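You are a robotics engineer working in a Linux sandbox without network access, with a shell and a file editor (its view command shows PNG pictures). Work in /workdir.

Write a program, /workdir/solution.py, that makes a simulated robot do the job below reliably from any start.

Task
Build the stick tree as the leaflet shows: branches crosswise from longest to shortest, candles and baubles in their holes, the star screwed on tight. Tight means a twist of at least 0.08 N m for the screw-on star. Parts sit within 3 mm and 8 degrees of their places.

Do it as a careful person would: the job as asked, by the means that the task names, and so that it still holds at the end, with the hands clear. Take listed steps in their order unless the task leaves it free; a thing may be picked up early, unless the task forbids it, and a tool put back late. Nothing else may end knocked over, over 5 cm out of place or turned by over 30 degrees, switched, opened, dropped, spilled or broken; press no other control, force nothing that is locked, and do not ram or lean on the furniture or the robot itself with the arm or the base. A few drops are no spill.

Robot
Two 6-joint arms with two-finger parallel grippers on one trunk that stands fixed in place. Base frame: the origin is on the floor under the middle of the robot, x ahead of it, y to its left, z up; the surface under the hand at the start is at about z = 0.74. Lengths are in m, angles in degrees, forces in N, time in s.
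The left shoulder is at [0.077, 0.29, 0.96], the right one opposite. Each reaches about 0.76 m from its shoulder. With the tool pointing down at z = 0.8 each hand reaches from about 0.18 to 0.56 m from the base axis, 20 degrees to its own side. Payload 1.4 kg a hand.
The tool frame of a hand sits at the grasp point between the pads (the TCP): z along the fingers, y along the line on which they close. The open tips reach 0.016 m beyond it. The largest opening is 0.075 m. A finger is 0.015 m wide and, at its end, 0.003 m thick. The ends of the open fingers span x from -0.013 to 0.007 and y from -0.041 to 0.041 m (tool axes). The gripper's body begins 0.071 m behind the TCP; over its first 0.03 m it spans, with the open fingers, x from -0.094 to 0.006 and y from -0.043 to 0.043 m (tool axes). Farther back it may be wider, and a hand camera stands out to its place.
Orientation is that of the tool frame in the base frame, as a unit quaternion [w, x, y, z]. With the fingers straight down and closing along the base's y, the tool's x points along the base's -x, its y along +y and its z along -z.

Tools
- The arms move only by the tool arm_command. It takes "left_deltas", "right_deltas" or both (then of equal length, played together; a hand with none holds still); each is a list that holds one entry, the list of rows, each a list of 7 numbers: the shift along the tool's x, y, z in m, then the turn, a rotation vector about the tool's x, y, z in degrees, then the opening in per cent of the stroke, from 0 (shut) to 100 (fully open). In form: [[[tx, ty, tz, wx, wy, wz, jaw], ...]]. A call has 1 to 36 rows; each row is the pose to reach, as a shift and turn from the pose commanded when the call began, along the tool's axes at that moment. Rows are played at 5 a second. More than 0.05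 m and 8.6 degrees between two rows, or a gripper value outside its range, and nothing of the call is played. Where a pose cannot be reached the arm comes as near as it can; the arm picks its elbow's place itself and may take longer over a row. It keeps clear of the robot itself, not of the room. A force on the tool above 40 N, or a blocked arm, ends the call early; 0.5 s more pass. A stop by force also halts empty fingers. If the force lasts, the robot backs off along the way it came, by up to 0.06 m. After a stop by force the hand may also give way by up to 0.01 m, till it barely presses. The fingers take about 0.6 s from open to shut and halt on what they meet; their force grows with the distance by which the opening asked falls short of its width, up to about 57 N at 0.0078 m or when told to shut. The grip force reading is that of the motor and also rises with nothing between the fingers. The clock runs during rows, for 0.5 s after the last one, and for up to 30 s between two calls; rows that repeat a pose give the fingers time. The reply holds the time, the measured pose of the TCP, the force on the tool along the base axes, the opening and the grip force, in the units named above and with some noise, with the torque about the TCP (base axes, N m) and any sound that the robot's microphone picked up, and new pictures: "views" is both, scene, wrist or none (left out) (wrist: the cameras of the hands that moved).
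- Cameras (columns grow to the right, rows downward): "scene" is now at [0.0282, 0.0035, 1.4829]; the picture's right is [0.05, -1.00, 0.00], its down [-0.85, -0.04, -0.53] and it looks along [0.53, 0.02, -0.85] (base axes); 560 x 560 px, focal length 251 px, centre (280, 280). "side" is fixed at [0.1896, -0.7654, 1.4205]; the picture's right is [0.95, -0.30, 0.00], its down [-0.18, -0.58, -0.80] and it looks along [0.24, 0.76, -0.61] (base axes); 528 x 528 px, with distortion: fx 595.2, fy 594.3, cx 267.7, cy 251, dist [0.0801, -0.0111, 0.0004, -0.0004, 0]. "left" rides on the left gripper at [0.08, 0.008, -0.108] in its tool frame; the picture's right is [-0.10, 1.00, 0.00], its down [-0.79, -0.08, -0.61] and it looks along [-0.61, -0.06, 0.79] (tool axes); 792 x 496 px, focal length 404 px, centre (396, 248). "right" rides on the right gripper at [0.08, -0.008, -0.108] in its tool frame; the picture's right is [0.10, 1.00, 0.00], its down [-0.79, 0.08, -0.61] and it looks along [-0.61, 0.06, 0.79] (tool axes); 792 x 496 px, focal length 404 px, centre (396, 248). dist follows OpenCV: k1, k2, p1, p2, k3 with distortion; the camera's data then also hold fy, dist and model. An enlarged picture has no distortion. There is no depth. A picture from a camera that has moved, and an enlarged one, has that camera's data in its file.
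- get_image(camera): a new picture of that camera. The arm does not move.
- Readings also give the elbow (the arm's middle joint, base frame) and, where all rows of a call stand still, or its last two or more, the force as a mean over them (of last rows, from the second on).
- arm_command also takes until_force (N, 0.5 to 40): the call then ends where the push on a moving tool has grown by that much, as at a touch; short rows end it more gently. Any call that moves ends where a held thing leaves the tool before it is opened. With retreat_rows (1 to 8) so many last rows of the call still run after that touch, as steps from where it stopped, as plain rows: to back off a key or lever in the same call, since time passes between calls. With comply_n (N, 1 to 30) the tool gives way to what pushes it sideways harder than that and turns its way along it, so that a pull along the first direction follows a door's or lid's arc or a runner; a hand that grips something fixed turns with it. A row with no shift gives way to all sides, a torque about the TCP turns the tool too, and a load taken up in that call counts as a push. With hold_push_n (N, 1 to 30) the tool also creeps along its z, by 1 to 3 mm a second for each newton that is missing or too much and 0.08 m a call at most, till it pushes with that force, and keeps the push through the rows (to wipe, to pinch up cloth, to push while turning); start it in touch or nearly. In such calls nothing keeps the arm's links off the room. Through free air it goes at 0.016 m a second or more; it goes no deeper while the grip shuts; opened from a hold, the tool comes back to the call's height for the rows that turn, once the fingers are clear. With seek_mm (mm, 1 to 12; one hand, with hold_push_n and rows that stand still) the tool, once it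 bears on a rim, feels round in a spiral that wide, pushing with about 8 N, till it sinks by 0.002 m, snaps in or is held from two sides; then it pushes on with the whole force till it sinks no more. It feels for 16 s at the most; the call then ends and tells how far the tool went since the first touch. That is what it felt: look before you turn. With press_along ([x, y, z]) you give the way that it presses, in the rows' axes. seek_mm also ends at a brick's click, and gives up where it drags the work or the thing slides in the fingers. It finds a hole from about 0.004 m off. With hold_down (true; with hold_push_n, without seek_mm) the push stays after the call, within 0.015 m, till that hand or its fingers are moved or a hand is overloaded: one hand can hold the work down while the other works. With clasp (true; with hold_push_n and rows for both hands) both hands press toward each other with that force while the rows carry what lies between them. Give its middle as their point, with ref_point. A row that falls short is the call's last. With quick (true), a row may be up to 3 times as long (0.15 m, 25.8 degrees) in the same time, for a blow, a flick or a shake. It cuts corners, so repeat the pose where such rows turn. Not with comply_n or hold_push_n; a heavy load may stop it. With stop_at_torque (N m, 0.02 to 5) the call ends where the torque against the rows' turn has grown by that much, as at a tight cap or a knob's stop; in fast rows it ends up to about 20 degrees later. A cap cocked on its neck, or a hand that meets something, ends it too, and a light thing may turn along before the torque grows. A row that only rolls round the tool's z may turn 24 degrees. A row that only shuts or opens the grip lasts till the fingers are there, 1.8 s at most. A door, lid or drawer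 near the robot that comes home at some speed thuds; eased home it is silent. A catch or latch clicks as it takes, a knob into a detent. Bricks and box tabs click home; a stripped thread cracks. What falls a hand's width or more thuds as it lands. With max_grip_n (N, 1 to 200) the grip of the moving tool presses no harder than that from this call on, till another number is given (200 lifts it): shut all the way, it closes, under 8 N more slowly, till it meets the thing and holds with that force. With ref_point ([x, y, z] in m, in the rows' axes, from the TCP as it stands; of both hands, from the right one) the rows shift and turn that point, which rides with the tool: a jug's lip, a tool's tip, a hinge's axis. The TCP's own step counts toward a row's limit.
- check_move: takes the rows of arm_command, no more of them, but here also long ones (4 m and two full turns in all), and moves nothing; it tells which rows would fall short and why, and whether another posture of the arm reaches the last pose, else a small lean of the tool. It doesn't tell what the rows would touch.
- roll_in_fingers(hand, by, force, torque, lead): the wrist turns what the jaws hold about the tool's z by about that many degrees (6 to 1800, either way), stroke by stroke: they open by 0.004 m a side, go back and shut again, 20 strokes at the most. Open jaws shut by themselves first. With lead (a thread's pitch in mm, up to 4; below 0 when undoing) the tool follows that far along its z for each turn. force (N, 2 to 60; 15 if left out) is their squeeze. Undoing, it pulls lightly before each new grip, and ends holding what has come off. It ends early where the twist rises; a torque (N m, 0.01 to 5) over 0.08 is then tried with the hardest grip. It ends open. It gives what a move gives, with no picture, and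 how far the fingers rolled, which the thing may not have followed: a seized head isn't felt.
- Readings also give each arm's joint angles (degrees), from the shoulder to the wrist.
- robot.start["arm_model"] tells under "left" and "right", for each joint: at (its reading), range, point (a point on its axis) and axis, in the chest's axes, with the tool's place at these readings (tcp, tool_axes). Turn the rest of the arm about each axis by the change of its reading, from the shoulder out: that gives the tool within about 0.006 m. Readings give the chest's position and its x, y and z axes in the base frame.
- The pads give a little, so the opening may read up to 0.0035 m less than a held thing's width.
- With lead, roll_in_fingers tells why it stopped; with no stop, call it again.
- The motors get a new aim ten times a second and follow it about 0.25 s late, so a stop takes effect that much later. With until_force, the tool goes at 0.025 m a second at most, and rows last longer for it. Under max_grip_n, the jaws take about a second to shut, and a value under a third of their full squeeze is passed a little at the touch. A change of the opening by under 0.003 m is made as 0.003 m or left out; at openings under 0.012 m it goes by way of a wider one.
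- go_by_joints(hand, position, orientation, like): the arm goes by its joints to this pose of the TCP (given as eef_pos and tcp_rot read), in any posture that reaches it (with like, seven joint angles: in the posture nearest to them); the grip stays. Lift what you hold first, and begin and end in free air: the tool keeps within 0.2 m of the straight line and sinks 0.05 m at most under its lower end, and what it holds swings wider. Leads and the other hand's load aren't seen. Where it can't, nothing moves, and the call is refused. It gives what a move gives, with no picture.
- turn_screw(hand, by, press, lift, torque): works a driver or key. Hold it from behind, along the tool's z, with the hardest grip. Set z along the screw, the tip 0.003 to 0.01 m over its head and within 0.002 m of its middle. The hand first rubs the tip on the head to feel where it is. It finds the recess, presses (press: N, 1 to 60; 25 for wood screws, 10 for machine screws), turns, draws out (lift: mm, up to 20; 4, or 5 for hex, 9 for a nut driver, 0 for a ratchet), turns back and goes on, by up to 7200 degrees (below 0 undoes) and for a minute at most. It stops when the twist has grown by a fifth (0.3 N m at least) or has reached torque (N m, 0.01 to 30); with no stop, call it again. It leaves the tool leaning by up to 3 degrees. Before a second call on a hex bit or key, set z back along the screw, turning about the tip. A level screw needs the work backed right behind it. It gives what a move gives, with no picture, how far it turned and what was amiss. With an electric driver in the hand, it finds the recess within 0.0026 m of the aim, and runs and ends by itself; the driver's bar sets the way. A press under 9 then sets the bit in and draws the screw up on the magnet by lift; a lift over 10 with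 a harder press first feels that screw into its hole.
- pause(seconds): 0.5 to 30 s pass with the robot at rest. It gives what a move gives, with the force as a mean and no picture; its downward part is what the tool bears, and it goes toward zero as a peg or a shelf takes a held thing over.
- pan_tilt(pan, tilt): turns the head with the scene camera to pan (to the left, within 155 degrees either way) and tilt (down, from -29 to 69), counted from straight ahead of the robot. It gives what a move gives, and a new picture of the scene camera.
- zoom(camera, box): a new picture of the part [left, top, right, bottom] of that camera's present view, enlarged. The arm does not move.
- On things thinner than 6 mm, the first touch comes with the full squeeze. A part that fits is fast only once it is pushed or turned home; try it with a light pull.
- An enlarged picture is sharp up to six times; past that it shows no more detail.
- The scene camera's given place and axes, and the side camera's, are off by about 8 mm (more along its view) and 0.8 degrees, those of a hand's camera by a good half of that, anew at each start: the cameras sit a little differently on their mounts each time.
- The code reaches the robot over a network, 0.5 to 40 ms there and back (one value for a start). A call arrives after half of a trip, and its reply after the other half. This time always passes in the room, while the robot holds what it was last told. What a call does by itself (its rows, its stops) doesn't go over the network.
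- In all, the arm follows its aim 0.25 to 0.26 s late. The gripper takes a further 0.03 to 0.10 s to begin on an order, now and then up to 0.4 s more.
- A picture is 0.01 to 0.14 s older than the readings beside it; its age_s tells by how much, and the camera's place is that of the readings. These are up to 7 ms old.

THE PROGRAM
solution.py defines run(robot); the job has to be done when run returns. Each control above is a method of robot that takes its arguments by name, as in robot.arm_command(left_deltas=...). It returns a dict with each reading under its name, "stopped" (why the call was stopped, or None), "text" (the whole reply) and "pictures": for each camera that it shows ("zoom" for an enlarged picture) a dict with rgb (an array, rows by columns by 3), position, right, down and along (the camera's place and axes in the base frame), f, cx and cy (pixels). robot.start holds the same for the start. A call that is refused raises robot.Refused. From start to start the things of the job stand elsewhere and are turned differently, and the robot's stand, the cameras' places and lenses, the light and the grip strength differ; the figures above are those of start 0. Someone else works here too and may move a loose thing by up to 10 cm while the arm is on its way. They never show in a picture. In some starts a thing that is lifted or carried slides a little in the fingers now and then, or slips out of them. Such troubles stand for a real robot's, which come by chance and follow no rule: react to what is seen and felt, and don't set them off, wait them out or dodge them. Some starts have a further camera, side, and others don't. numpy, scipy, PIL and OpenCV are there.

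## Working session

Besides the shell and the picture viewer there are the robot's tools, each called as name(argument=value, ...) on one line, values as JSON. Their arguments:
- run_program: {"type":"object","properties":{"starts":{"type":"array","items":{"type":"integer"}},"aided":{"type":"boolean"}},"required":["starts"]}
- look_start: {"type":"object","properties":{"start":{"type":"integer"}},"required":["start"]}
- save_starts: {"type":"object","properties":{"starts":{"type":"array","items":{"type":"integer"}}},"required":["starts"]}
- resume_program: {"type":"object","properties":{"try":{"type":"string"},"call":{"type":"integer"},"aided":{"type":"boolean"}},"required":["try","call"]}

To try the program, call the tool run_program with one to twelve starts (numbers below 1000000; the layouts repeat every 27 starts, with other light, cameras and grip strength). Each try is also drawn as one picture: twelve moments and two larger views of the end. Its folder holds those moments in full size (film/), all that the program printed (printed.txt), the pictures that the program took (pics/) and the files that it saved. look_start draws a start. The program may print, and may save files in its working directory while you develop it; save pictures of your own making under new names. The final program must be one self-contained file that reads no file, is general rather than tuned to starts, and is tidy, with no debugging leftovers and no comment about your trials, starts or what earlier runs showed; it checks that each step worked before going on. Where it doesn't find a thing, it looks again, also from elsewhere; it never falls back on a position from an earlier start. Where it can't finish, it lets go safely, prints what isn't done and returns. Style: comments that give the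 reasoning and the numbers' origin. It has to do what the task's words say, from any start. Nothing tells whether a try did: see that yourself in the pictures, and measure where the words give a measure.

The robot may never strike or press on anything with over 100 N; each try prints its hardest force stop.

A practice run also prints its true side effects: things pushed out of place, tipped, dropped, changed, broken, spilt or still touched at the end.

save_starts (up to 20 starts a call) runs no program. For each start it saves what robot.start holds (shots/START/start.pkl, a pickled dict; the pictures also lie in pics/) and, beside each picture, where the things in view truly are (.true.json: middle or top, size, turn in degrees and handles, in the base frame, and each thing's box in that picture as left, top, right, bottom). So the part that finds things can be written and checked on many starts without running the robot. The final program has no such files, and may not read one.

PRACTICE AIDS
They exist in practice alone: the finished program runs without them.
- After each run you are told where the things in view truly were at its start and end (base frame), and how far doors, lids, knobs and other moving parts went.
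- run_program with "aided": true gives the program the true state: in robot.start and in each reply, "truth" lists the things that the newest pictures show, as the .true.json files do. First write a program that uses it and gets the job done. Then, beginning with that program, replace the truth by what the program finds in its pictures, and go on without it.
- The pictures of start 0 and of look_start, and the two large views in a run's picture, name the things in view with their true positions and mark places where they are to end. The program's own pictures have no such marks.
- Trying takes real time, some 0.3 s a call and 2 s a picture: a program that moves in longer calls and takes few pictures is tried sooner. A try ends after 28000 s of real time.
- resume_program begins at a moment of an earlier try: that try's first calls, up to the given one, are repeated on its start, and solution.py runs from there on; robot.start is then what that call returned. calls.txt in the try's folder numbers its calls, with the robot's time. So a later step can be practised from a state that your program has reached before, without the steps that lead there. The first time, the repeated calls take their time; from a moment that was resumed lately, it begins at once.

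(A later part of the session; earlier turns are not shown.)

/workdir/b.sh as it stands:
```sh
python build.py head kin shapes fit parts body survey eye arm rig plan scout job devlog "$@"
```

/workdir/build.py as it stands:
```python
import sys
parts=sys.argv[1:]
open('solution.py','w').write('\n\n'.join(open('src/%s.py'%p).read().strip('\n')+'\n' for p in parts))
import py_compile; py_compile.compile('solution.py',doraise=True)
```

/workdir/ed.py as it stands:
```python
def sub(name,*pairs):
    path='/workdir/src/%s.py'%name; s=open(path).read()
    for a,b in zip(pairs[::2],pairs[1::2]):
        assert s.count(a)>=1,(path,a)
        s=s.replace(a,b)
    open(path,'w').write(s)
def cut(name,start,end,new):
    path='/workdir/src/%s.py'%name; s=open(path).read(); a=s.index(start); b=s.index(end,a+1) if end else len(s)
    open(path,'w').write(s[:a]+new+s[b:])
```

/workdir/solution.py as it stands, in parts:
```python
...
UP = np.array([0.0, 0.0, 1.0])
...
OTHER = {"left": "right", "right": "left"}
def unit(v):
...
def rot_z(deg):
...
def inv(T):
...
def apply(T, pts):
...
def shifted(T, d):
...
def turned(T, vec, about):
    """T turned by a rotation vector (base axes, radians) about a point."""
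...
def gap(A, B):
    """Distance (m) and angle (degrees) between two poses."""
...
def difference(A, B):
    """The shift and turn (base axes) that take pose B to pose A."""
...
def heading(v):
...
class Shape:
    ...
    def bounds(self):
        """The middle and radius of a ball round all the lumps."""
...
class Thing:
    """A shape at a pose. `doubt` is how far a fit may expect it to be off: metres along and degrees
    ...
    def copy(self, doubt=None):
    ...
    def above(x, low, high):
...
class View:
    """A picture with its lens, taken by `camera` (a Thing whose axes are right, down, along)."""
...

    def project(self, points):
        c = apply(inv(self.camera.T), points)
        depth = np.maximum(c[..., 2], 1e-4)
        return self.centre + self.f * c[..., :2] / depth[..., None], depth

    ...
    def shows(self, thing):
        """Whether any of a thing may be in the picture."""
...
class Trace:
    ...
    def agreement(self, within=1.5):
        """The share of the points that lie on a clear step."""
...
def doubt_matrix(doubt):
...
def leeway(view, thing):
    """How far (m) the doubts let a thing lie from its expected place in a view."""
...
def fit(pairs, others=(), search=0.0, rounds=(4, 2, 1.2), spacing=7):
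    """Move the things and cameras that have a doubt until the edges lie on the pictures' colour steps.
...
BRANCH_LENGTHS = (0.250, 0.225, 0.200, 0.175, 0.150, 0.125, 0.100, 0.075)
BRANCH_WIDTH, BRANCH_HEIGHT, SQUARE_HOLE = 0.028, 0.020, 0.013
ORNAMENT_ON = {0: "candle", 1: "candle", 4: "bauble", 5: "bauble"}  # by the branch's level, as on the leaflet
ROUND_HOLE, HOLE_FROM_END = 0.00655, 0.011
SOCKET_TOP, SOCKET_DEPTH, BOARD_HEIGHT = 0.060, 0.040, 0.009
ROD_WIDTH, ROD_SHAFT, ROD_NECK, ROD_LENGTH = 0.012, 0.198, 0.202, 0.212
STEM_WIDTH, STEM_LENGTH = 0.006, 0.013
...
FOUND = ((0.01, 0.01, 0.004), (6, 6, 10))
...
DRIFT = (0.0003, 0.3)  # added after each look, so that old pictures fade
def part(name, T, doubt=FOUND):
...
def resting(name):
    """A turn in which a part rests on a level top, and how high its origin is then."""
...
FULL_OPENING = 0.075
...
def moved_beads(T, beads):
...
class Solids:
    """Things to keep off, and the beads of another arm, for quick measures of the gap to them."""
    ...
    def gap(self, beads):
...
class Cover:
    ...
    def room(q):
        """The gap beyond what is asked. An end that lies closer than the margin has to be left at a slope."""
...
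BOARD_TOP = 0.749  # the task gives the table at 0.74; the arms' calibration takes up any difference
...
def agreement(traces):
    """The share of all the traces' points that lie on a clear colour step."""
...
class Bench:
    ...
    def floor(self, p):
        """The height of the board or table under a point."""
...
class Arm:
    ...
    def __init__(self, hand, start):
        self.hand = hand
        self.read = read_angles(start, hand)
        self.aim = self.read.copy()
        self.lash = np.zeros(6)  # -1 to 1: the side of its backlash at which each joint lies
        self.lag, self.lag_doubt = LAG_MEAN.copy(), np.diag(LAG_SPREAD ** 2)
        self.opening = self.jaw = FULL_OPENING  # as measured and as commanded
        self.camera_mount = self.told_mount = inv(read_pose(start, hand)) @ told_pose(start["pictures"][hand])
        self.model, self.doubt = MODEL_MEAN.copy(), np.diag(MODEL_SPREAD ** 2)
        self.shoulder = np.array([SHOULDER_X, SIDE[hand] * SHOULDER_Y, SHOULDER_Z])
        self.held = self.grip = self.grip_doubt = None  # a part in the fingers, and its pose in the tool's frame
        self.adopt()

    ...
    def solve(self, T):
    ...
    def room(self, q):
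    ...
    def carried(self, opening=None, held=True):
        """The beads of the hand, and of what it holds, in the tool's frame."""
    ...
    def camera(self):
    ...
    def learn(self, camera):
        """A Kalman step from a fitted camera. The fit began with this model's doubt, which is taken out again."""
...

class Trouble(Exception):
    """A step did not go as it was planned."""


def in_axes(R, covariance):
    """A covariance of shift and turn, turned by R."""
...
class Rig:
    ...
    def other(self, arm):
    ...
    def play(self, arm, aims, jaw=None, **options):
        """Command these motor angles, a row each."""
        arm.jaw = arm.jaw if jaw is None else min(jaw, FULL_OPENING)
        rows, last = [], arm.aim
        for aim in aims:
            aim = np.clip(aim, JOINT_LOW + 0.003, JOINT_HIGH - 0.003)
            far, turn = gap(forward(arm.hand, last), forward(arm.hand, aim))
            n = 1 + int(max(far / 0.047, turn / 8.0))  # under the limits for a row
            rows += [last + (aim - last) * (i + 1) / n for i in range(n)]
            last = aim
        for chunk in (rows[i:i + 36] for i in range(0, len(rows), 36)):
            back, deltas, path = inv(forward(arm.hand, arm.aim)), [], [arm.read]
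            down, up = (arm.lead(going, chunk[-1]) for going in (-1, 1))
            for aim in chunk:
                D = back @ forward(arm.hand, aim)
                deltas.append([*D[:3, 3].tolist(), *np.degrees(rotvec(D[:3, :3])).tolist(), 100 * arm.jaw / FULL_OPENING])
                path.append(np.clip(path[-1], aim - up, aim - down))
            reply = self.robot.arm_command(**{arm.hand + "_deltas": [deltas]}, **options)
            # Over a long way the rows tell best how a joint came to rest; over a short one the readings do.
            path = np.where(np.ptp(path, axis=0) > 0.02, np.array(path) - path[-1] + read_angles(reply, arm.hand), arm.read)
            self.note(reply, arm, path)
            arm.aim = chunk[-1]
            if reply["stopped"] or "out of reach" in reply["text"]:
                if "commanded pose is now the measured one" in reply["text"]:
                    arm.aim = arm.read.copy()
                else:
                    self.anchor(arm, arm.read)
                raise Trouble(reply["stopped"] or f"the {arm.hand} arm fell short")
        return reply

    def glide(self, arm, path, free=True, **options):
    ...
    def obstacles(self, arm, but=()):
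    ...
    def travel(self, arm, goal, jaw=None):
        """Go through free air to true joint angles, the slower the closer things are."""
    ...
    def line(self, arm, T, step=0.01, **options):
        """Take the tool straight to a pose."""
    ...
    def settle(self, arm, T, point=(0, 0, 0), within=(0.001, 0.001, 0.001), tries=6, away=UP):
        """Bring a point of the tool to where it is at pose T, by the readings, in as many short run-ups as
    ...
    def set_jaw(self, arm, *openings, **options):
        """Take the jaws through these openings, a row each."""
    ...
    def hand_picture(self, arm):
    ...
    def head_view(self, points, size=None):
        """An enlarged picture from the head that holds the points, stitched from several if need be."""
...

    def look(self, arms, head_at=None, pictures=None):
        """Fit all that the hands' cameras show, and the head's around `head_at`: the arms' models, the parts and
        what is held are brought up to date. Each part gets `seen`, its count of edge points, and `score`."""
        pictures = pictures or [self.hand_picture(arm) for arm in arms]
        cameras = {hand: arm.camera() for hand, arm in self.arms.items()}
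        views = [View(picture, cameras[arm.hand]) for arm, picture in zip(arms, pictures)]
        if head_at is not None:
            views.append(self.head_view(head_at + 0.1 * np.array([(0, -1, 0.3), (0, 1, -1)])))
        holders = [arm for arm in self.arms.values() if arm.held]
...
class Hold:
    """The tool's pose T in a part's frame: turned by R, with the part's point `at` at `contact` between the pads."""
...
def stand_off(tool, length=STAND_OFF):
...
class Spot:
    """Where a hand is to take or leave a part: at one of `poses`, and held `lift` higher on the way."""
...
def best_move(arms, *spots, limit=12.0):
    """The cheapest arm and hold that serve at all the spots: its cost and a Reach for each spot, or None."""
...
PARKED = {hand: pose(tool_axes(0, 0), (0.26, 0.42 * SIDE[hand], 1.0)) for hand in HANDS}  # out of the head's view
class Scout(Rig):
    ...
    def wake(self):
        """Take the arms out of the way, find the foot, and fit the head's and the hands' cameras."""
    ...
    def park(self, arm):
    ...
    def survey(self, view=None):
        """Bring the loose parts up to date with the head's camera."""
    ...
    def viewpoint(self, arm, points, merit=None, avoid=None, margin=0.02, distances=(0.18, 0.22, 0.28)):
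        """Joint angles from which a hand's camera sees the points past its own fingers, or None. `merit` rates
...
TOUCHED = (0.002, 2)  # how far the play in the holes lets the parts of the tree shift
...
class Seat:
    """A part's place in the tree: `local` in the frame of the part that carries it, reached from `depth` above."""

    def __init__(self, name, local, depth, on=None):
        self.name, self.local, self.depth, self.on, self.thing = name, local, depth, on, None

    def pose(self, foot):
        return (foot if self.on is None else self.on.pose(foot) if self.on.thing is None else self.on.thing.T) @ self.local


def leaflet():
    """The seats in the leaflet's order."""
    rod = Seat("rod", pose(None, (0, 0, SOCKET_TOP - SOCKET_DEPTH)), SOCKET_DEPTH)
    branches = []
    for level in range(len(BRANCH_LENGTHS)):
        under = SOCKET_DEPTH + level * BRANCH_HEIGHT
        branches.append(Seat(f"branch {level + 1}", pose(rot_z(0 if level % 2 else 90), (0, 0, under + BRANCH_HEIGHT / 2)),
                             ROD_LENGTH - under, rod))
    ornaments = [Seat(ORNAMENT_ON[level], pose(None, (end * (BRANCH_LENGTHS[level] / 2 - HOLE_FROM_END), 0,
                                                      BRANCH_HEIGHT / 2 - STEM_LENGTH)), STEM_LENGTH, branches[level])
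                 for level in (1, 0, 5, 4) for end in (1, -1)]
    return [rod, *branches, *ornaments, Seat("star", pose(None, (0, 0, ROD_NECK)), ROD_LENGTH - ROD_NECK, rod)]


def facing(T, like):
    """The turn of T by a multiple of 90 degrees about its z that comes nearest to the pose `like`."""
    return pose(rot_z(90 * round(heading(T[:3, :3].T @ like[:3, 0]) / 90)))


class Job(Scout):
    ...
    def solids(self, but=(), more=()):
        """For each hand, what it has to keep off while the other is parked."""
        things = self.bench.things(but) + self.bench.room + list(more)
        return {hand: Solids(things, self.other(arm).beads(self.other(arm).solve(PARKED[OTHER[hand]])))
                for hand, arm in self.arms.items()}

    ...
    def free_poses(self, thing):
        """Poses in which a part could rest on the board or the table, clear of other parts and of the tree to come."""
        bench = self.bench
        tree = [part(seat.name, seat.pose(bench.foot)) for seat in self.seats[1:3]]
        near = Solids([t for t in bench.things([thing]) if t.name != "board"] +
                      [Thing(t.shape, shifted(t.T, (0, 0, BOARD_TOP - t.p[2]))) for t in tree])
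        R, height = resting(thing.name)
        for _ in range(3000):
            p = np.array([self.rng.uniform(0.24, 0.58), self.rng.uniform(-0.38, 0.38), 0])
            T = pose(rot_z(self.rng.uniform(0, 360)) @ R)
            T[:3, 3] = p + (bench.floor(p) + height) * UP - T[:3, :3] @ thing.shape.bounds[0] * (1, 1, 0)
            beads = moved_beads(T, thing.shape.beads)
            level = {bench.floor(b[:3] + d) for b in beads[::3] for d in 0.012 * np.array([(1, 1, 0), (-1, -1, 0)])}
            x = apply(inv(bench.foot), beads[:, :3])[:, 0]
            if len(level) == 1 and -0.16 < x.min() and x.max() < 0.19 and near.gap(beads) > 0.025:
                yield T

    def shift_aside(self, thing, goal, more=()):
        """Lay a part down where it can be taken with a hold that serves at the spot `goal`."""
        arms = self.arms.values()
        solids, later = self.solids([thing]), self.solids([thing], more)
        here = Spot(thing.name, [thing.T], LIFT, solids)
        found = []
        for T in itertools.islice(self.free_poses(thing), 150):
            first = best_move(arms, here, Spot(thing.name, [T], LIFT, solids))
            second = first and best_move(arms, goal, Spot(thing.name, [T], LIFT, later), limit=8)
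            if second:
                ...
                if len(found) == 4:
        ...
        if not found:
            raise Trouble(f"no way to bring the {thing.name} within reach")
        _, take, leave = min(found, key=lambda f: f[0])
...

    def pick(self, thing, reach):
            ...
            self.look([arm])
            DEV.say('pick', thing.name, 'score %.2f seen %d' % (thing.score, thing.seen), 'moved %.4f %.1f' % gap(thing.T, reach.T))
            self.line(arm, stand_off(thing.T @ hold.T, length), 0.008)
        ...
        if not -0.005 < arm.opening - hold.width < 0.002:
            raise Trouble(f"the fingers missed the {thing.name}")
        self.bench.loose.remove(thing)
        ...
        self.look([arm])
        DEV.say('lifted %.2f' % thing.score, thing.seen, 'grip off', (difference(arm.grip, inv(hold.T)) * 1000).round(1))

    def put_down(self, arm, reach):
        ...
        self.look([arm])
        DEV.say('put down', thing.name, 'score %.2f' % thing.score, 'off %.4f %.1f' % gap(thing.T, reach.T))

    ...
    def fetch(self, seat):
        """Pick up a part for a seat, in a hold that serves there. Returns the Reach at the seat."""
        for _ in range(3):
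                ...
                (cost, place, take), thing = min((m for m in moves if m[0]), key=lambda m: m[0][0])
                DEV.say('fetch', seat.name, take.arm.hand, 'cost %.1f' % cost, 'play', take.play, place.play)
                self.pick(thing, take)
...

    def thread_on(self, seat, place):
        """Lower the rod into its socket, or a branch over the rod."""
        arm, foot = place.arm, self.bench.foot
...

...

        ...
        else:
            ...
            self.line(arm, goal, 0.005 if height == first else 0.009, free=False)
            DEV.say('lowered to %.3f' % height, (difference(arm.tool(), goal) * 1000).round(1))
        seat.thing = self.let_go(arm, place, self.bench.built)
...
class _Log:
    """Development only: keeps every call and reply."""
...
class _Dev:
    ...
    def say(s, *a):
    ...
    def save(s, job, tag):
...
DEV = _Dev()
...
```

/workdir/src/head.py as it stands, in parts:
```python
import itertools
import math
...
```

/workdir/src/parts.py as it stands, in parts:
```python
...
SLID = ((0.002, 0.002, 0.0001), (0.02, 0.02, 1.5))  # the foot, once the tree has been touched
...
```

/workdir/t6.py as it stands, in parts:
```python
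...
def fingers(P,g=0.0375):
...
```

```bash
cd /workdir && cat > /tmp/e1.py <<'EOF'
import sys; sys.path.insert(0,'/workdir')
from ed import *
cut('rig','    def look(self',None,'''    def find_held(self, arm, views, others):
        """A part may have slid between the pads, and pivoted about the line on which they close."""
        tool, best = arm.tool(), None
        views = [view.fixed() for view in views]
        for pivot in (None, 0, 7, -7, 15, -15, 25, -25, 40, -40):
            T = tool @ turned(arm.grip, (0, np.radians(pivot or 0), 0), np.array([0, 0, 0.008]))
            guess = Thing(arm.held.shape, T, in_axes(tool[:3, :3], GRIPPED if pivot is None else SLIDING))
            traces = fit([(view, guess) for view in views], others, 0 if pivot is None else 0.008, (3, 2, 1.2), 5)
            score = agreement(traces) * min(1, sum(t.n for t in traces) / 30)
            if best is None or score > best[0] + 0.04:
                best = score, guess.T
            if best[0] > 0.88:
                break
        DEV.say('   held', arm.held.name, '%.2f' % best[0], pivot, (difference(inv(tool) @ best[1], arm.grip) * 1000).round(1))
        return best[1]

    def look(self, arms, head_at=None):
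        """Fit all that the hands' cameras show, and the head's around `head_at`: the arms' models, the parts and
        what is held are brought up to date. Each part gets `seen`, its count of edge points, and `score`."""
        cameras, views = {}, []
        pictures = [self.hand_picture(arm) for arm in arms]
        cameras = {hand: arm.camera() for hand, arm in self.arms.items()}
        views = [View(picture, cameras[arm.hand]) for arm, picture in zip(arms, pictures)]
        if head_at is not None:
            views.append(self.head_view(head_at + 0.1 * np.array([(0, -1, 0.3), (0, 1, -1)])))
        holders = [arm for arm in self.arms.values() if arm.held]
        covers = self.covers(cameras) + self.bench.room[1:]
        for arm in holders:
            arm.held.T = self.find_held(arm, views, self.bench.things() + covers)
            arm.held.carrier, arm.held.doubt = cameras[arm.hand], in_axes(arm.tool()[:3, :3], GRIPPED)
        things = self.bench.things() + [arm.held for arm in holders]
        before = [t.T for t in things]
        pairs = [(view, t) for view in views for t in things if view.shows(t)]
        unsure = max(leeway(view, self.bench.fixed[0]) for view in views) > 0.008
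        traces = fit(pairs, things + covers, None, (5, 4, 2, 1.2) if unsure else (3, 1.8, 1.2))
        trusted = all(agreement([t for t in traces if t.view is view]) > 0.45 for view in views[:len(arms)])
        for thing, T in zip(things, before):
            own = [t for t in traces if t.thing is thing]
            thing.seen, thing.score = sum(t.n for t in own), agreement(own)
            if thing.carrier is None and thing.doubt is not None:
                if trusted and thing.score > 0.4:
                    thing.doubt = thing.covariance + doubt_matrix(DRIFT)
                else:
                    thing.T = T
        for arm in holders:
            if arm.held.score > 0.4:
                arm.grip = arm.mount @ inv(cameras[arm.hand].T) @ arm.held.T
            arm.held.carrier = None
        for arm in arms if trusted else ():
            if hasattr(cameras[arm.hand], "covariance"):
                arm.learn(cameras[arm.hand])
        DEV.look(self, views, traces)
        return trusted
''')
sub('rig','        cameras, views = {}, []\n','',
'''class Trouble(Exception):''','''# How far a held part may lie from where it was last seen, in the tool's axes: the pads keep it centred and aligned.
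GRIPPED = ((0.0015, 0.0005, 0.0015), (1, 2, 1))
SLIDING = ((0.005, 0.0005, 0.005), (1.5, 5, 1.5))


class Trouble(Exception):''',
'''                raise Trouble(reply["stopped"] or f"the {arm.hand} arm fell short")
        return reply
''','''                self.check_grips()
                raise Trouble(reply["stopped"] or f"the {arm.hand} arm fell short")
            self.check_grips()
        return reply

    def check_grips(self):
        """No part is thinner than its stem, 6 mm; jaws that are closer hold nothing."""
        for arm in self.arms.values():
            if arm.held and arm.opening < 0.003:
                name, arm.held = arm.held.name, None
                raise Trouble(f"the {name} slipped out of the fingers")
''')
sub('arm','self.held = self.grip = self.grip_doubt = None','self.held = self.grip = None')
sub('fit','''    def project(self, points):''','''    def fixed(self):
        """The same picture from a camera that a fit may not move."""
        view = copy.copy(self)
        view.camera = self.camera.copy()
        return view

    def project(self, points):''')
EOF
python /tmp/e1.py && cat src/head.py && sed -i 's/^import itertools/import copy\nimport itertools/' src/head.py && cat > src/job.py <<'EOF'
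# ---------------------------------------------------------------- the job

LIFT = 0.045  # clears the rod's holder and all that lies on the table


class Seat:
    """A part's place in the tree: `local` in the frame of the part that carries it, reached from `depth` above."""

    def __init__(self, name, local, depth, on=None):
        self.name, self.local, self.depth, self.on, self.thing = name, local, depth, on, None

    def upright(self, foot):
        """Its pose in a tree with no play in its holes."""
        return (self.on.upright(foot) if self.on else foot.T) @ self.local

    def pose(self, foot):
        return self.on.thing.T @ self.local if self.on and self.on.thing else self.upright(foot)


def leaflet():
    """The seats in the leaflet's order."""
    rod = Seat("rod", pose(None, (0, 0, SOCKET_TOP - SOCKET_DEPTH)), SOCKET_DEPTH)
    branches = []
    for level in range(len(BRANCH_LENGTHS)):
        under = SOCKET_DEPTH + level * BRANCH_HEIGHT
        branches.append(Seat(f"branch {level + 1}", pose(rot_z(0 if level % 2 else 90), (0, 0, under + BRANCH_HEIGHT / 2)),
                             ROD_LENGTH - under, rod))
    ornaments = [Seat(ORNAMENT_ON[level], pose(None, (end * (BRANCH_LENGTHS[level] / 2 - HOLE_FROM_END), 0,
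                                                      BRANCH_HEIGHT / 2 - STEM_LENGTH)), STEM_LENGTH, branches[level])
                 for level in (1, 0, 5, 4) for end in (1, -1)]
    return [rod, *branches, *ornaments, Seat("star", pose(None, (0, 0, ROD_NECK)), ROD_LENGTH - ROD_NECK, rod)]


def facing(T, like):
    """The turn of T by a multiple of 90 degrees about its z that comes nearest to the pose `like`."""
    return pose(rot_z(90 * round(heading(T[:3, :3].T @ like[:3, 0]) / 90)))


class Job(Scout):

    def __init__(self, robot):
        super().__init__(robot)
        self.seats = leaflet()

    def solids(self, but=(), more=()):
        """For each hand, what it has to keep off while the other is parked."""
        things = self.bench.things(but) + self.bench.room + list(more)
        return {hand: Solids(things, self.other(arm).beads(self.other(arm).solve(PARKED[OTHER[hand]])))
                for hand, arm in self.arms.items()}

    def touched(self):
        """The tree may have shifted. Pictures hardly tell how the rod is turned, but its socket keeps it square."""
        self.bench.foot.doubt = SLID
        for thing in self.bench.built:
            thing.doubt = TOUCHED
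        rod = self.seats[0].thing
        if rod:
            rod.T = rod.T @ pose(rot_z(heading(rod.T[:3, :3].T @ self.bench.foot.T[:3, 0])))

    def spot_of(self, seat, solids):
        if seat.name in ("candle", "bauble"):
            return Spot(seat.name, [seat.pose(self.bench.foot) @ pose(None, 0.007 * UP)], 0.015, solids, True)
        return Spot(seat.name, [seat.upright(self.bench.foot)], seat.depth + 0.012, solids, True)

    def free_poses(self, thing):
        """Poses in which a part could rest on the board or the table, clear of other parts and of the tree to come."""
        bench = self.bench
        tree = [part(seat.name, seat.upright(bench.foot)) for seat in self.seats[1:3]]
        near = Solids([t for t in bench.things([thing]) if t.name != "board"] +
                      [Thing(t.shape, shifted(t.T, (0, 0, BOARD_TOP - t.p[2]))) for t in tree])
        R, height = resting(thing.name)
        for _ in range(3000):
            p = np.array([self.rng.uniform(0.24, 0.58), self.rng.uniform(-0.38, 0.38), 0])
            T = pose(rot_z(self.rng.uniform(0, 360)) @ R)
            T[:3, 3] = p + (bench.floor(p) + height) * UP - T[:3, :3] @ thing.shape.bounds[0] * (1, 1, 0)
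            beads = moved_beads(T, thing.shape.beads)
            level = {bench.floor(b[:3] + d) for b in beads[::3] for d in 0.012 * np.array([(1, 1, 0), (-1, -1, 0)])}
            x = apply(inv(bench.frame), beads[:, :3])[:, 0]
            if len(level) == 1 and -0.16 < x.min() and x.max() < 0.19 and near.gap(beads) > 0.025:
                yield T

    def shift_aside(self, thing, goal, more=()):
        """Lay a part down where it can be taken with a hold that serves at the spot `goal`."""
        arms = self.arms.values()
        solids, later = self.solids([thing]), self.solids([thing], more)
        here = Spot(thing.name, [thing.T], LIFT, solids)
        found = []
        for T in itertools.islice(self.free_poses(thing), 150):
            first = best_move(arms, here, Spot(thing.name, [T], LIFT, solids))
            second = first and best_move(arms, goal, Spot(thing.name, [T], LIFT, later), limit=8)
            if second:
                found.append((first[0] + second[0], *first[1:]))
                if len(found) == 4:
                    break
        if not found:
            raise Trouble(f"no way to bring the {thing.name} within reach")
        _, take, leave = min(found, key=lambda f: f[0])
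        DEV.say('shift aside', thing.name, take.arm.hand, leave.T[:3, 3])
        self.pick(thing, take)
        self.put_down(leave)

    def pick(self, thing, reach):
        arm, hold = reach.arm, reach.hold
        self.park(self.other(arm))
        thing.T, thing.doubt = reach.T, FOUND
        self.travel(arm, arm.solve(stand_off(thing.T @ hold.T)), reach.opening)
        for length in (0.018, 0.005):
            self.look([arm])
            DEV.say('pick', thing.name, 'score %.2f seen %d' % (thing.score, thing.seen), 'moved %.4f %.1f' % gap(thing.T, reach.T))
            if thing.score < 0.5:
                self.bench.loose.remove(thing)
                raise Trouble(f"the {thing.name} is not where it was")
            self.line(arm, stand_off(thing.T @ hold.T, length), 0.008)
        miss = self.settle(arm, thing.T @ hold.T, (0, 0, 0.008), (0.0015,) * 3, away=unit(UP - (thing.T @ hold.T)[:3, 2]))
        DEV.say('at grip', (miss * 1000).round(1), 'opening', arm.opening, 'asked', arm.jaw)
        self.set_jaw(arm, hold.width + 0.002, hold.width - 0.002, 0, 0)
        DEV.say('gripped', arm.opening, hold.width)
        self.bench.loose.remove(thing)
        if not -0.005 < arm.opening - hold.width < 0.002:
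            self.set_jaw(arm, reach.opening, reach.opening)
            raise Trouble(f"the fingers missed the {thing.name}")
        # The pads draw the part to the middle between them.
        arm.held, arm.grip = thing, inv(hold.T) @ pose(None, hold.T[:3, :3] @ ((inv(arm.tool()) @ thing.T @ hold.T)[:3, 3] * (1, 0, 1)))
        self.line(arm, shifted(arm.tool(), LIFT * UP), 0.007)
        self.look([arm])
        DEV.say('lifted %.2f' % thing.score, thing.seen, 'grip off', (difference(arm.grip, inv(hold.T)) * 1000).round(1))

    def put_down(self, reach):
        arm = reach.arm
        self.travel(arm, arm.solve(shifted(reach.T, LIFT * UP) @ inv(arm.grip)))
        self.look([arm])
        self.line(arm, shifted(reach.T, 0.006 * UP) @ inv(arm.grip), 0.008)
        self.line(arm, shifted(reach.T, -0.002 * UP) @ inv(arm.grip), 0.003, free=False)
        thing = self.let_go(reach)
        thing.T, thing.doubt = reach.T, FOUND
        self.bench.loose.append(thing)
        self.look([arm])
        DEV.say('put down', thing.name, 'score %.2f' % thing.score, 'off %.4f %.1f' % gap(thing.T, reach.T))

    def line_up(self, arm, want, within, eyes, carrier):
        """Bring what a hand holds to the pose that the function `want` gives, which goes by the part `carrier`."""
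        for attempt in range(7):
            self.look(*eyes)
            miss = difference(want(), arm.held.T)
            DEV.say('line up', arm.held.name, 'score %.2f %d on %.2f %d' % (arm.held.score, arm.held.seen, carrier.score, carrier.seen), (miss[:3] * 1000).round(2), np.degrees(miss[3:]).round(1))
            if min(arm.held.score, carrier.score) < 0.5:
                raise Trouble(f"the {arm.held.name} or the {carrier.name} is not where it should be")
            if (abs(miss[:3]) < within).all() and np.linalg.norm(miss[3:]) < 0.025:
                return
            goal = want() @ inv(arm.held.T) @ arm.tool()
            if np.linalg.norm(miss[:3]) > 0.005 or np.linalg.norm(miss[3:]) > 0.03:
                self.line(arm, goal, 0.006)
            self.settle(arm, goal, arm.grip[:3, 3], np.multiply(within, 0.8), 3)

    def let_go(self, reach):
        arm = reach.arm
        thing, arm.held = arm.held, None
        self.set_jaw(arm, reach.hold.width - 0.002, reach.opening, reach.opening)
        self.line(arm, stand_off(arm.tool()), 0.008)
        return thing

    def watch(self, reach, lift, points):
        """Bring the other hand's camera to where it sees the points from another side. Returns the hands that see."""
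        arm, watcher = reach.arm, self.other(reach.arm)
        tool = reach.T @ reach.hold.T
        swept = np.vstack([arm.beads(arm.solve(T), arm.carried(reach.opening)) for T in (tool, stand_off(tool), shifted(tool, lift * UP))])
        across = tool[:3, 1]
        q = self.viewpoint(watcher, points, lambda sight: 0.2 * (0.3 + abs(unit(sight) @ across)) / np.linalg.norm(sight), swept)
        if q is None:
            return [arm]
        self.travel(watcher, q, FULL_OPENING)
        return [arm, watcher]

    def fetch(self, seat):
        """Pick up a part for a seat, in a hold that serves there. Returns the Reach at the seat."""
        for _ in range(3):
            things = [t for t in self.bench.loose if t.name == seat.name]
            if not things:
                raise Trouble(f"the {seat.name} is not to be seen")
            goal = self.spot_of(seat, self.solids(things))
            moves = [(best_move(self.arms.values(), goal, Spot(t.name, [t.T], LIFT, self.solids([t]))), t) for t in things]
            if any(move for move, _ in moves):
                (cost, place, take), thing = min((m for m in moves if m[0]), key=lambda m: m[0][0])
                DEV.say('fetch', seat.name, take.arm.hand, 'cost %.1f' % cost, 'play', take.play, place.play)
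                self.pick(thing, take)
                return place
            self.shift_aside(things[0], goal)
        raise Trouble(f"the {seat.name} stays out of reach")

    def thread_on(self, seat, place):
        """Lower the rod into its socket, or a branch over the rod."""
        arm, foot, rod = place.arm, self.bench.foot, self.seats[0]
        turn = facing(seat.upright(foot), place.T)
        entered = seat.depth - (ROD_LENGTH - ROD_SHAFT)

        def over(height):
            """A branch meets the rod where that leans to, and draws it upright on the way down."""
            lean = apply(rod.thing.T, ROD_NECK * UP) - apply(rod.upright(foot), ROD_NECK * UP) if seat.on else 0
            share = np.clip(1 - (entered - height) / min(entered, 0.036), 0, 1)
            return shifted(seat.upright(foot), share * lean * np.array([1, 1, 0]) + height * UP) @ turn

        # It arrives well over the rod if the arm reaches that far, as it may have slid in the fingers.
        high = [arm.solve(over(seat.depth + h) @ inv(arm.grip)) for h in (0.035, 0.025, 0.018, 0.012)]
        self.travel(arm, next((q for q in high if arm.room(q) > 2), high[-1]))
        mouth = over(seat.depth)[:3, 3] - (BRANCH_HEIGHT / 2 * UP if seat.on else 0)
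        eyes = self.watch(place, seat.depth + 0.02, [mouth + h * UP for h in (-0.02 if seat.on else 0.002, 0.01, 0.035)]), mouth
        steps = [seat.depth - 0.007, seat.depth - 0.019]
        steps += list(np.linspace(steps[-1], -0.002, 2 + int(steps[-1] / 0.045))[1:])
        for attempt in range(4):
            self.line_up(arm, lambda: over(seat.depth + 0.006), (0.001, 0.001, 0.003), eyes, rod.thing or foot)
            for height in steps:
                goal = over(height) @ inv(arm.grip)
                self.line(arm, goal, 0.005 if height > entered - 0.01 else 0.008, free=False)
                DEV.say('lowered to %.3f' % height, (difference(arm.tool(), goal) * 1000).round(1))
                if arm.tool()[2, 3] - goal[2, 3] > 0.0045 - min(height, 0):
                    break
            else:
                break
            DEV.say('JAM')
            self.line(arm, over(seat.depth + 0.012) @ inv(arm.grip), 0.008, free=False)
            self.touched()
        else:
            raise Trouble(f"the {seat.name} jams")
        seat.thing = self.let_go(place)
        seat.thing.T = seat.upright(foot)
        self.bench.built.append(seat.thing)
        self.touched()
        self.look(*eyes)
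        DEV.say('left', seat.name, '%.2f' % seat.thing.score, (difference(seat.thing.T, seat.upright(foot)) * 1000).round(1), 'rod', (difference(rod.thing.T, rod.upright(foot)) * 1000).round(1), 'foot', (difference(foot.T, self.bench.frame) * 1000).round(1))

    def recover(self):
        """Get both hands clear and empty, and look the table over again."""
        for arm in self.arms.values():
            if arm.held:
                solids = self.solids()
                for T in self.free_poses(arm.held):
                    hold = Hold(inv(arm.grip)[:3, :3], inv(arm.grip)[:3, 3], np.zeros(3), arm.opening + 0.001, 0)
                    reach = Spot(arm.held.name, [T], LIFT, solids).reach(arm, hold)
                    if reach:
                        self.put_down(reach)
                        break
            elif self.obstacles(arm).gap(arm.beads()) < 0.015:
                self.line(arm, stand_off(arm.tool()), 0.008)
        self.survey()

    def fill(self, seat):
        for attempt in range(6):
            try:
                if attempt:
                    self.recover()
                return self.thread_on(seat, self.fetch(seat))
            except Trouble as trouble:
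                DEV.say('TROUBLE', trouble)
                last = trouble
        raise last
EOF
cat > src/x4.py <<'EOF'
def run(robot):
    robot = DEV.log = _Log(robot)
    job = Job(robot)
    job.wake()
    DEV.save(job, 'awake')
    for seat in job.seats[:9]:
        job.fill(seat)
        DEV.save(job, seat.name.replace(' ', ''))
EOF
sh b.sh x4 && python -c "import solution" && python -m pyflakes solution.py 2>/dev/null | head
```

```text
import itertools
import math
from collections import Counter
from functools import cached_property, lru_cache

import cv2
import numpy as np
from scipy import ndimage, optimize
from scipy.spatial import ConvexHull
from scipy.spatial.distance import cdist
from scipy.spatial.transform import Rotation
```

```bash
cd /workdir && head -3 src/head.py && grep -c "" src/job.py && grep -n "def " src/job.py src/rig.py | cut -c1-110 && cat src/x4.py && sh b.sh x4 && python -c "import solution; print('ok')"
```

```text
import copy
import itertools
import math
255
src/job.py:9:    def __init__(self, name, local, depth, on=None):
src/job.py:12:    def upright(self, foot):
src/job.py:16:    def pose(self, foot):
src/job.py:20:def leaflet():
src/job.py:34:def facing(T, like):
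src/job.py:41:    def __init__(self, robot):
src/job.py:45:    def solids(self, but=(), more=()):
src/job.py:51:    def touched(self):
src/job.py:60:    def spot_of(self, seat, solids):
src/job.py:65:    def free_poses(self, thing):
src/job.py:82:    def shift_aside(self, thing, goal, more=()):
src/job.py:102:    def pick(self, thing, reach):
src/job.py:128:    def put_down(self, reach):
src/job.py:140:    def line_up(self, arm, want, within, eyes, carrier):
src/job.py:155:    def let_go(self, reach):
src/job.py:162:    def watch(self, reach, lift, points):
src/job.py:174:    def fetch(self, seat):
src/job.py:190:    def thread_on(self, seat, place):
src/job.py:196:        def over(height):
src/job.py:231:    def recover(self):
src/job.py:246:    def fill(self, seat):
src/rig.py:13:def in_axes(R, covariance):
src/rig.py:22:    def __init__(self, robot):
src/rig.py:28:    def other(self, arm):
src/rig.py:31:    def note(self, reply, moved=None, path=()):
src/rig.py:38:    def anchor(self, arm, aim):
src/rig.py:45:    def play(self, arm, aims, jaw=None, **options):
src/rig.py:77:    def check_grips(self):
src/rig.py:84:    def glide(self, arm, path, free=True, **options):
src/rig.py:104:    def obstacles(self, arm, but=()):
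src/rig.py:107:    def travel(self, arm, goal, jaw=None):
src/rig.py:129:    def line(self, arm, T, step=0.01, **options):
src/rig.py:139:    def run_up(self, arm, q, away=UP):
src/rig.py:153:    def settle(self, arm, T, point=(0, 0, 0), within=(0.001, 0.001, 0.001), tries=6, away=UP):
src/rig.py:167:    def set_jaw(self, arm, *openings, **options):
src/rig.py:173:    def covers(self, cameras=None):
src/rig.py:177:    def hand_picture(self, arm):
src/rig.py:182:    def head_view(self, points, size=None):
src/rig.py:197:    def find_held(self, arm, views, others):
src/rig.py:213:    def look(self, arms, head_at=None):
def run(robot):
    robot = DEV.log = _Log(robot)
    job = Job(robot)
    job.wake()
    DEV.save(job, 'awake')
    for seat in job.seats[:9]:
        job.fill(seat)
        DEV.save(job, seat.name.replace(' ', ''))
ok
```

```bash
cd /workdir && python - <<'EOF'
from ed import *
sub('job','inv(hold.T) @ pose(None, hold.T[:3, :3] @ ((inv(arm.tool()) @ thing.T @ hold.T)[:3, 3] * (1, 0, 1)))','shifted(inv(hold.T), (inv(arm.tool()) @ thing.T @ hold.T)[:3, 3] * (1, 0, 1))')
EOF
sh b.sh x4 && echo built
```

```text
built
```

run_program(starts=[0,18,4,9], aided=true)

```text
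start 0: the program crashed; ended at 231 s after 149 calls; force stops 0; side effects: tree branch1 is still touched; picture: runs/014_start0/film.png
truly, at the start (base frame, m): square trunk rod middle [0.574, 0.075, 0.855], turned -90.0 degrees; tree branch middle [0.449, 0.262, 0.759], turned -90.0 degrees; tree branch middle [0.509, -0.262, 0.759], turned -90.0 degrees; tree branch middle [0.394, -0.296, 0.759], turned 101.0 degrees; tree branch middle [0.505, 0.351, 0.759], turned -88.0 degrees; tree branch middle [0.308, 0.357, 0.759], turned -131.0 degrees; tree branch middle [0.41, -0.091, 0.759], turned 5.0 degrees; tree branch middle [0.3, -0.312, 0.759], turned -50.0 degrees; tree branch middle [0.282, -0.012, 0.759], turned -54.0 degrees; wooden candle middle [0.572, 0.165, 0.783], turned -90.0 degrees; wooden candle middle [0.572, -0.165, 0.783], turned -90.0 degrees; wooden candle middle [0.572, 0.22, 0.783], turned -90.0 degrees; wooden candle middle [0.572, -0.22, 0.783], turned -90.0 degrees; wooden bauble middle [0.593, -0.043, 0.764], turned -40.0 degrees; wooden bauble middle [0.603, -0.222, 0.755], turned 79.0 degrees; wooden bauble middle [0.4, 0.227, 0.764], turned 155.0 degrees
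truly, at the end (base frame, m): square trunk rod middle [0.448, 0.0, 0.875], turned -90.0 degrees; tree branch middle [0.449, 0.0, 0.819], turned -90.0 degrees; tree branch middle [0.448, 0.0, 0.94], turned 180.0 degrees; tree branch middle [0.394, -0.296, 0.759], turned 101.0 degrees; tree branch middle [0.505, 0.351, 0.759], turned -88.0 degrees; tree branch middle [0.308, 0.357, 0.759], turned -131.0 degrees; tree branch middle [0.41, -0.091, 0.759], turned 5.0 degrees; tree branch middle [0.3, -0.312, 0.759], turned -50.0 degrees; tree branch middle [0.282, -0.012, 0.759], turned -54.0 degrees; wooden candle middle [0.572, 0.165, 0.783], turned -90.0 degrees; wooden candle middle [0.572, -0.165, 0.783], turned -90.0 degrees; wooden candle middle [0.572, 0.22, 0.783], turned -90.0 degrees; wooden candle middle [0.572, -0.22, 0.783], turned -90.0 degrees; wooden bauble middle [0.593, -0.043, 0.764], turned -40.0 degrees; wooden bauble middle [0.603, -0.222, 0.755], turned 79.0 degrees; wooden bauble middle [0.471, -0.366, 0.764], turned -106.0 degrees
Traceback (most recent call last):
  File "solution.py", line 2120, in run
    job.fill(seat)
    ~~~~~~~~^^^^^^
  File "solution.py", line 2051, in fill
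    return self.thread_on(seat, self.fetch(seat))
           ~~~~~~~~~~~~~~^^^^^^^^^^^^^^^^^^^^^^^^
  File "solution.py", line 2013, in thread_on
    self.line(arm, goal, 0.005 if height > entered - 0.01 else 0.008, free=False)
    ~~~~~~~~~^^^^^^^^^^^^^^^^^^^^^^^^^^^^^^^^^^^^^^^^^^^^^^^^^^^^^^^^^^^^^^^^^^^^
  File "solution.py", line 1433, in line
    return self.glide(arm, path, **options)
           ~~~~~~~~~~^^^^^^^^^^^^^^^^^^^^^^
  File "solution.py", line 1390, in glide
    reply = self.play(arm, aims + 2 * aims[-1:], **options)
  File "solution.py", line 1367, in play
    self.anchor(arm, arm.read)
    ~~~~~~~~~~~^^^^^^^^^^^^^^^
  File "solution.py", line 1338, in anchor
    self.note(self.robot.go_by_joints(hand=arm.hand, position=T[:3, 3].tolist(), orientation=[w, x, y, z]))
              ~~~~~~~~~~~~~~~~~~~~~~~^^^^^^^^^^^^^^^^^^^^^^^^^^^^^^^^^^^^^^^^^^^^^^^^^^^^^^^^^^^^^^^^^^^^^
  File "solution.py", line 2075, in call
    t = _tm.time(); r = fn(**kw); s.n += 1; s._w(name, kw, r, _tm.time() - t); return r
                        ~~^^^^^^
Refused: it found no way there; nothing moved

start 18: the program crashed; ended at 688 s after 571 calls; force stops 1, the hardest at 40 N; side effects: tree branch0 is still touched; picture: runs/014_start18/film.png
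truly, at the start (base frame, m): square trunk rod middle [0.624, 0.025, 0.855], turned -90.0 degrees; tree branch middle [0.499, 0.212, 0.759], turned -90.0 degrees; tree branch middle [0.559, -0.312, 0.759], turned -90.0 degrees; tree branch middle [0.439, -0.312, 0.759], turned -90.0 degrees; tree branch middle [0.559, 0.212, 0.759], turned -90.0 degrees; tree branch middle [0.36, 0.05, 0.759], turned 131.0 degrees; tree branch middle [0.331, -0.172, 0.759], turned 123.0 degrees; tree branch middle [0.346, -0.295, 0.759], turned 7.0 degrees; tree branch middle [0.388, 0.176, 0.759], turned -57.0 degrees; wooden candle middle [0.622, 0.115, 0.783], turned -90.0 degrees; wooden candle middle [0.622, -0.215, 0.783], turned -90.0 degrees; wooden candle middle [0.622, 0.17, 0.783], turned -90.0 degrees; wooden candle middle [0.622, -0.27, 0.783], turned -90.0 degrees; wooden bauble middle [0.45, 0.085, 0.764], turned -122.0 degrees; wooden bauble middle [0.611, -0.18, 0.764], turned 83.0 degrees; wooden bauble middle [0.418, 0.322, 0.764], turned 50.0 degrees
truly, at the end (base frame, m): square trunk rod middle [0.499, -0.05, 0.875], turned -90.0 degrees; tree branch middle [0.296, 0.431, 0.94], turned -2.0 degrees; tree branch middle [0.559, -0.312, 0.759], turned -90.0 degrees; tree branch middle [0.439, -0.312, 0.759], turned -90.0 degrees; tree branch middle [0.559, 0.212, 0.759], turned -90.0 degrees; tree branch middle [0.36, 0.05, 0.759], turned 131.0 degrees; tree branch middle [0.331, -0.172, 0.759], turned 123.0 degrees; tree branch middle [0.346, -0.295, 0.759], turned 7.0 degrees; tree branch middle [0.388, 0.176, 0.759], turned -57.0 degrees; wooden candle middle [0.622, 0.115, 0.783], turned -90.0 degrees; wooden candle middle [0.622, -0.215, 0.783],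 turned -90.0 degrees; wooden candle middle [0.622, 0.17, 0.783], turned -90.0 degrees; wooden candle middle [0.622, -0.27, 0.783], turned -90.0 degrees; wooden bauble middle [0.45, 0.085, 0.764], turned -122.0 degrees; wooden bauble middle [0.611, -0.18, 0.764], turned 83.0 degrees; wooden bauble middle [0.418, 0.322, 0.764], turned 50.0 degrees
Traceback (most recent call last):
  File "solution.py", line 2120, in run
    job.fill(seat)
    ~~~~~~~~^^^^^^
  File "solution.py", line 2055, in fill
    raise last
  File "solution.py", line 2051, in fill
    return self.thread_on(seat, self.fetch(seat))
                                ~~~~~~~~~~^^^^^^
  File "solution.py", line 1979, in fetch
    raise Trouble(f"the {seat.name} is not to be seen")
<run_path>.Trouble: the branch 1 is not to be seen

start 4: the program crashed; ended at 430 s after 271 calls; force stops 0; side effects: none; picture: runs/014_start4/film.png
truly, at the start (base frame, m): square trunk rod middle [0.574, 0.125, 0.855], turned -90.0 degrees; tree branch middle [0.449, 0.312, 0.759], turned -90.0 degrees; tree branch middle [0.525, -0.16, 0.759], turned 83.0 degrees; tree branch middle [0.433, -0.21, 0.759], turned -107.0 degrees; tree branch middle [0.366, 0.369, 0.759], turned 77.0 degrees; tree branch middle [0.29, 0.124, 0.759], turned -54.0 degrees; tree branch middle [0.313, -0.149, 0.759], turned -88.0 degrees; tree branch middle [0.264, -0.014, 0.755], turned -85.0 degrees; tree branch middle [0.485, 0.138, 0.759], turned -178.0 degrees; wooden candle middle [0.572, 0.215, 0.783], turned -90.0 degrees; wooden candle middle [0.572, -0.115, 0.783], turned -90.0 degrees; wooden candle middle [0.572, 0.27, 0.783], turned -90.0 degrees; wooden candle middle [0.572, -0.17, 0.783], turned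 -90.0 degrees; wooden bauble middle [0.501, 0.2, 0.764], turned -147.0 degrees; wooden bauble middle [0.604, -0.163, 0.755], turned 72.0 degrees; wooden bauble middle [0.547, 0.167, 0.764], turned -171.0 degrees
truly, at the end (base frame, m): square trunk rod middle [0.449, 0.05, 0.875], turned -90.0 degrees; tree branch middle [0.449, 0.05, 0.819], turned -90.0 degrees; tree branch middle [0.449, 0.05, 0.839], turned 0.0 degrees; tree branch middle [0.449, 0.05, 0.859], turned -90.0 degrees; tree branch middle [0.449, 0.05, 0.879], turned 0.0 degrees; tree branch middle [0.448, 0.05, 0.899], turned -90.0 degrees; tree branch middle [0.448, 0.05, 0.919], turned -180.0 degrees; tree branch middle [0.264, -0.014, 0.755], turned -85.0 degrees; tree branch middle [0.485, 0.138, 0.759], turned -178.0 degrees; wooden candle middle [0.572, 0.215, 0.783], turned -90.0 degrees; wooden candle middle [0.572, -0.115, 0.783], turned -90.0 degrees; wooden candle middle [0.572, 0.27, 0.783], turned -90.0 degrees; wooden candle middle [0.572, -0.17, 0.783], turned -90.0 degrees; wooden bauble middle [0.501, 0.2, 0.764], turned -147.0 degrees; wooden bauble middle [0.604, -0.163, 0.755], turned 72.0 degrees; wooden bauble middle [0.547, 0.167, 0.764], turned -171.0 degrees
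Traceback (most recent call last):
  File "solution.py", line 2120, in run
    job.fill(seat)
    ~~~~~~~~^^^^^^
  File "solution.py", line 2055, in fill
    raise last
  File "solution.py", line 2051, in fill
    return self.thread_on(seat, self.fetch(seat))
                                ~~~~~~~~~~^^^^^^
  File "solution.py", line 1987, in fetch
    self.shift_aside(things[0], goal)
    ~~~~~~~~~~~~~~~~^^^^^^^^^^^^^^^^^
  File "solution.py", line 1896, in shift_aside
    raise Trouble(f"no way to bring the {thing.name} within reach")
<run_path>.Trouble: no way to bring the branch 7 within reach

start 9: the program ran to its end; ended at 666 s after 454 calls; force stops 0; side effects: none; picture: runs/014_start9/film.png
truly, at the start (base frame, m): square trunk rod middle [0.574, 0.025, 0.855], turned -90.0 degrees; tree branch middle [0.427, 0.317, 0.759], turned 87.0 degrees; tree branch middle [0.515, -0.27, 0.759], turned 94.0 degrees; tree branch middle [0.389, -0.312, 0.759], turned -90.0 degrees; tree branch middle [0.509, 0.212, 0.759], turned -90.0 degrees; tree branch middle [0.303, 0.277, 0.759], turned 84.0 degrees; tree branch middle [0.449, -0.312, 0.759], turned -90.0 degrees; tree branch middle [0.306, -0.32, 0.759], turned -161.0 degrees; tree branch middle [0.308, 0.03, 0.759], turned 59.0 degrees; wooden candle middle [0.572, 0.115, 0.783], turned -90.0 degrees; wooden candle middle [0.572, -0.215, 0.783], turned -90.0 degrees; wooden candle middle [0.572, 0.17, 0.783], turned -90.0 degrees; wooden candle middle [0.572, -0.27, 0.783], turned -90.0 degrees; wooden bauble middle [0.536, -0.091, 0.764], turned 45.0 degrees; wooden bauble middle [0.65, -0.388, 0.748], turned -104.0 degrees; wooden bauble middle [0.381, 0.255, 0.764],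 turned -115.0 degrees
truly, at the end (base frame, m): square trunk rod middle [0.448, -0.049, 0.875], turned -90.0 degrees; tree branch middle [0.449, -0.049, 0.819], turned 90.0 degrees; tree branch middle [0.448, -0.049, 0.839], turned 0.0 degrees; tree branch middle [0.448, -0.049, 0.859], turned -90.0 degrees; tree branch middle [0.448, -0.049, 0.879], turned 0.0 degrees; tree branch middle [0.448, -0.049, 0.899], turned 90.0 degrees; tree branch middle [0.448, -0.049, 0.919], turned -180.0 degrees; tree branch middle [0.448, -0.049, 0.939], turned -90.0 degrees; tree branch middle [0.447, -0.049, 0.959], turned 0.0 degrees; wooden candle middle [0.572, 0.115, 0.783], turned -90.0 degrees; wooden candle middle [0.572, -0.215, 0.783], turned -90.0 degrees; wooden candle middle [0.572, 0.17, 0.783], turned -90.0 degrees; wooden candle middle [0.572, -0.27, 0.783], turned -90.0 degrees; wooden bauble middle [0.536, -0.091, 0.764], turned 45.0 degrees; wooden bauble middle [0.65, -0.388, 0.748], turned -104.0 degrees; wooden bauble middle [0.381, 0.255, 0.764], turned -115.0 degrees
```

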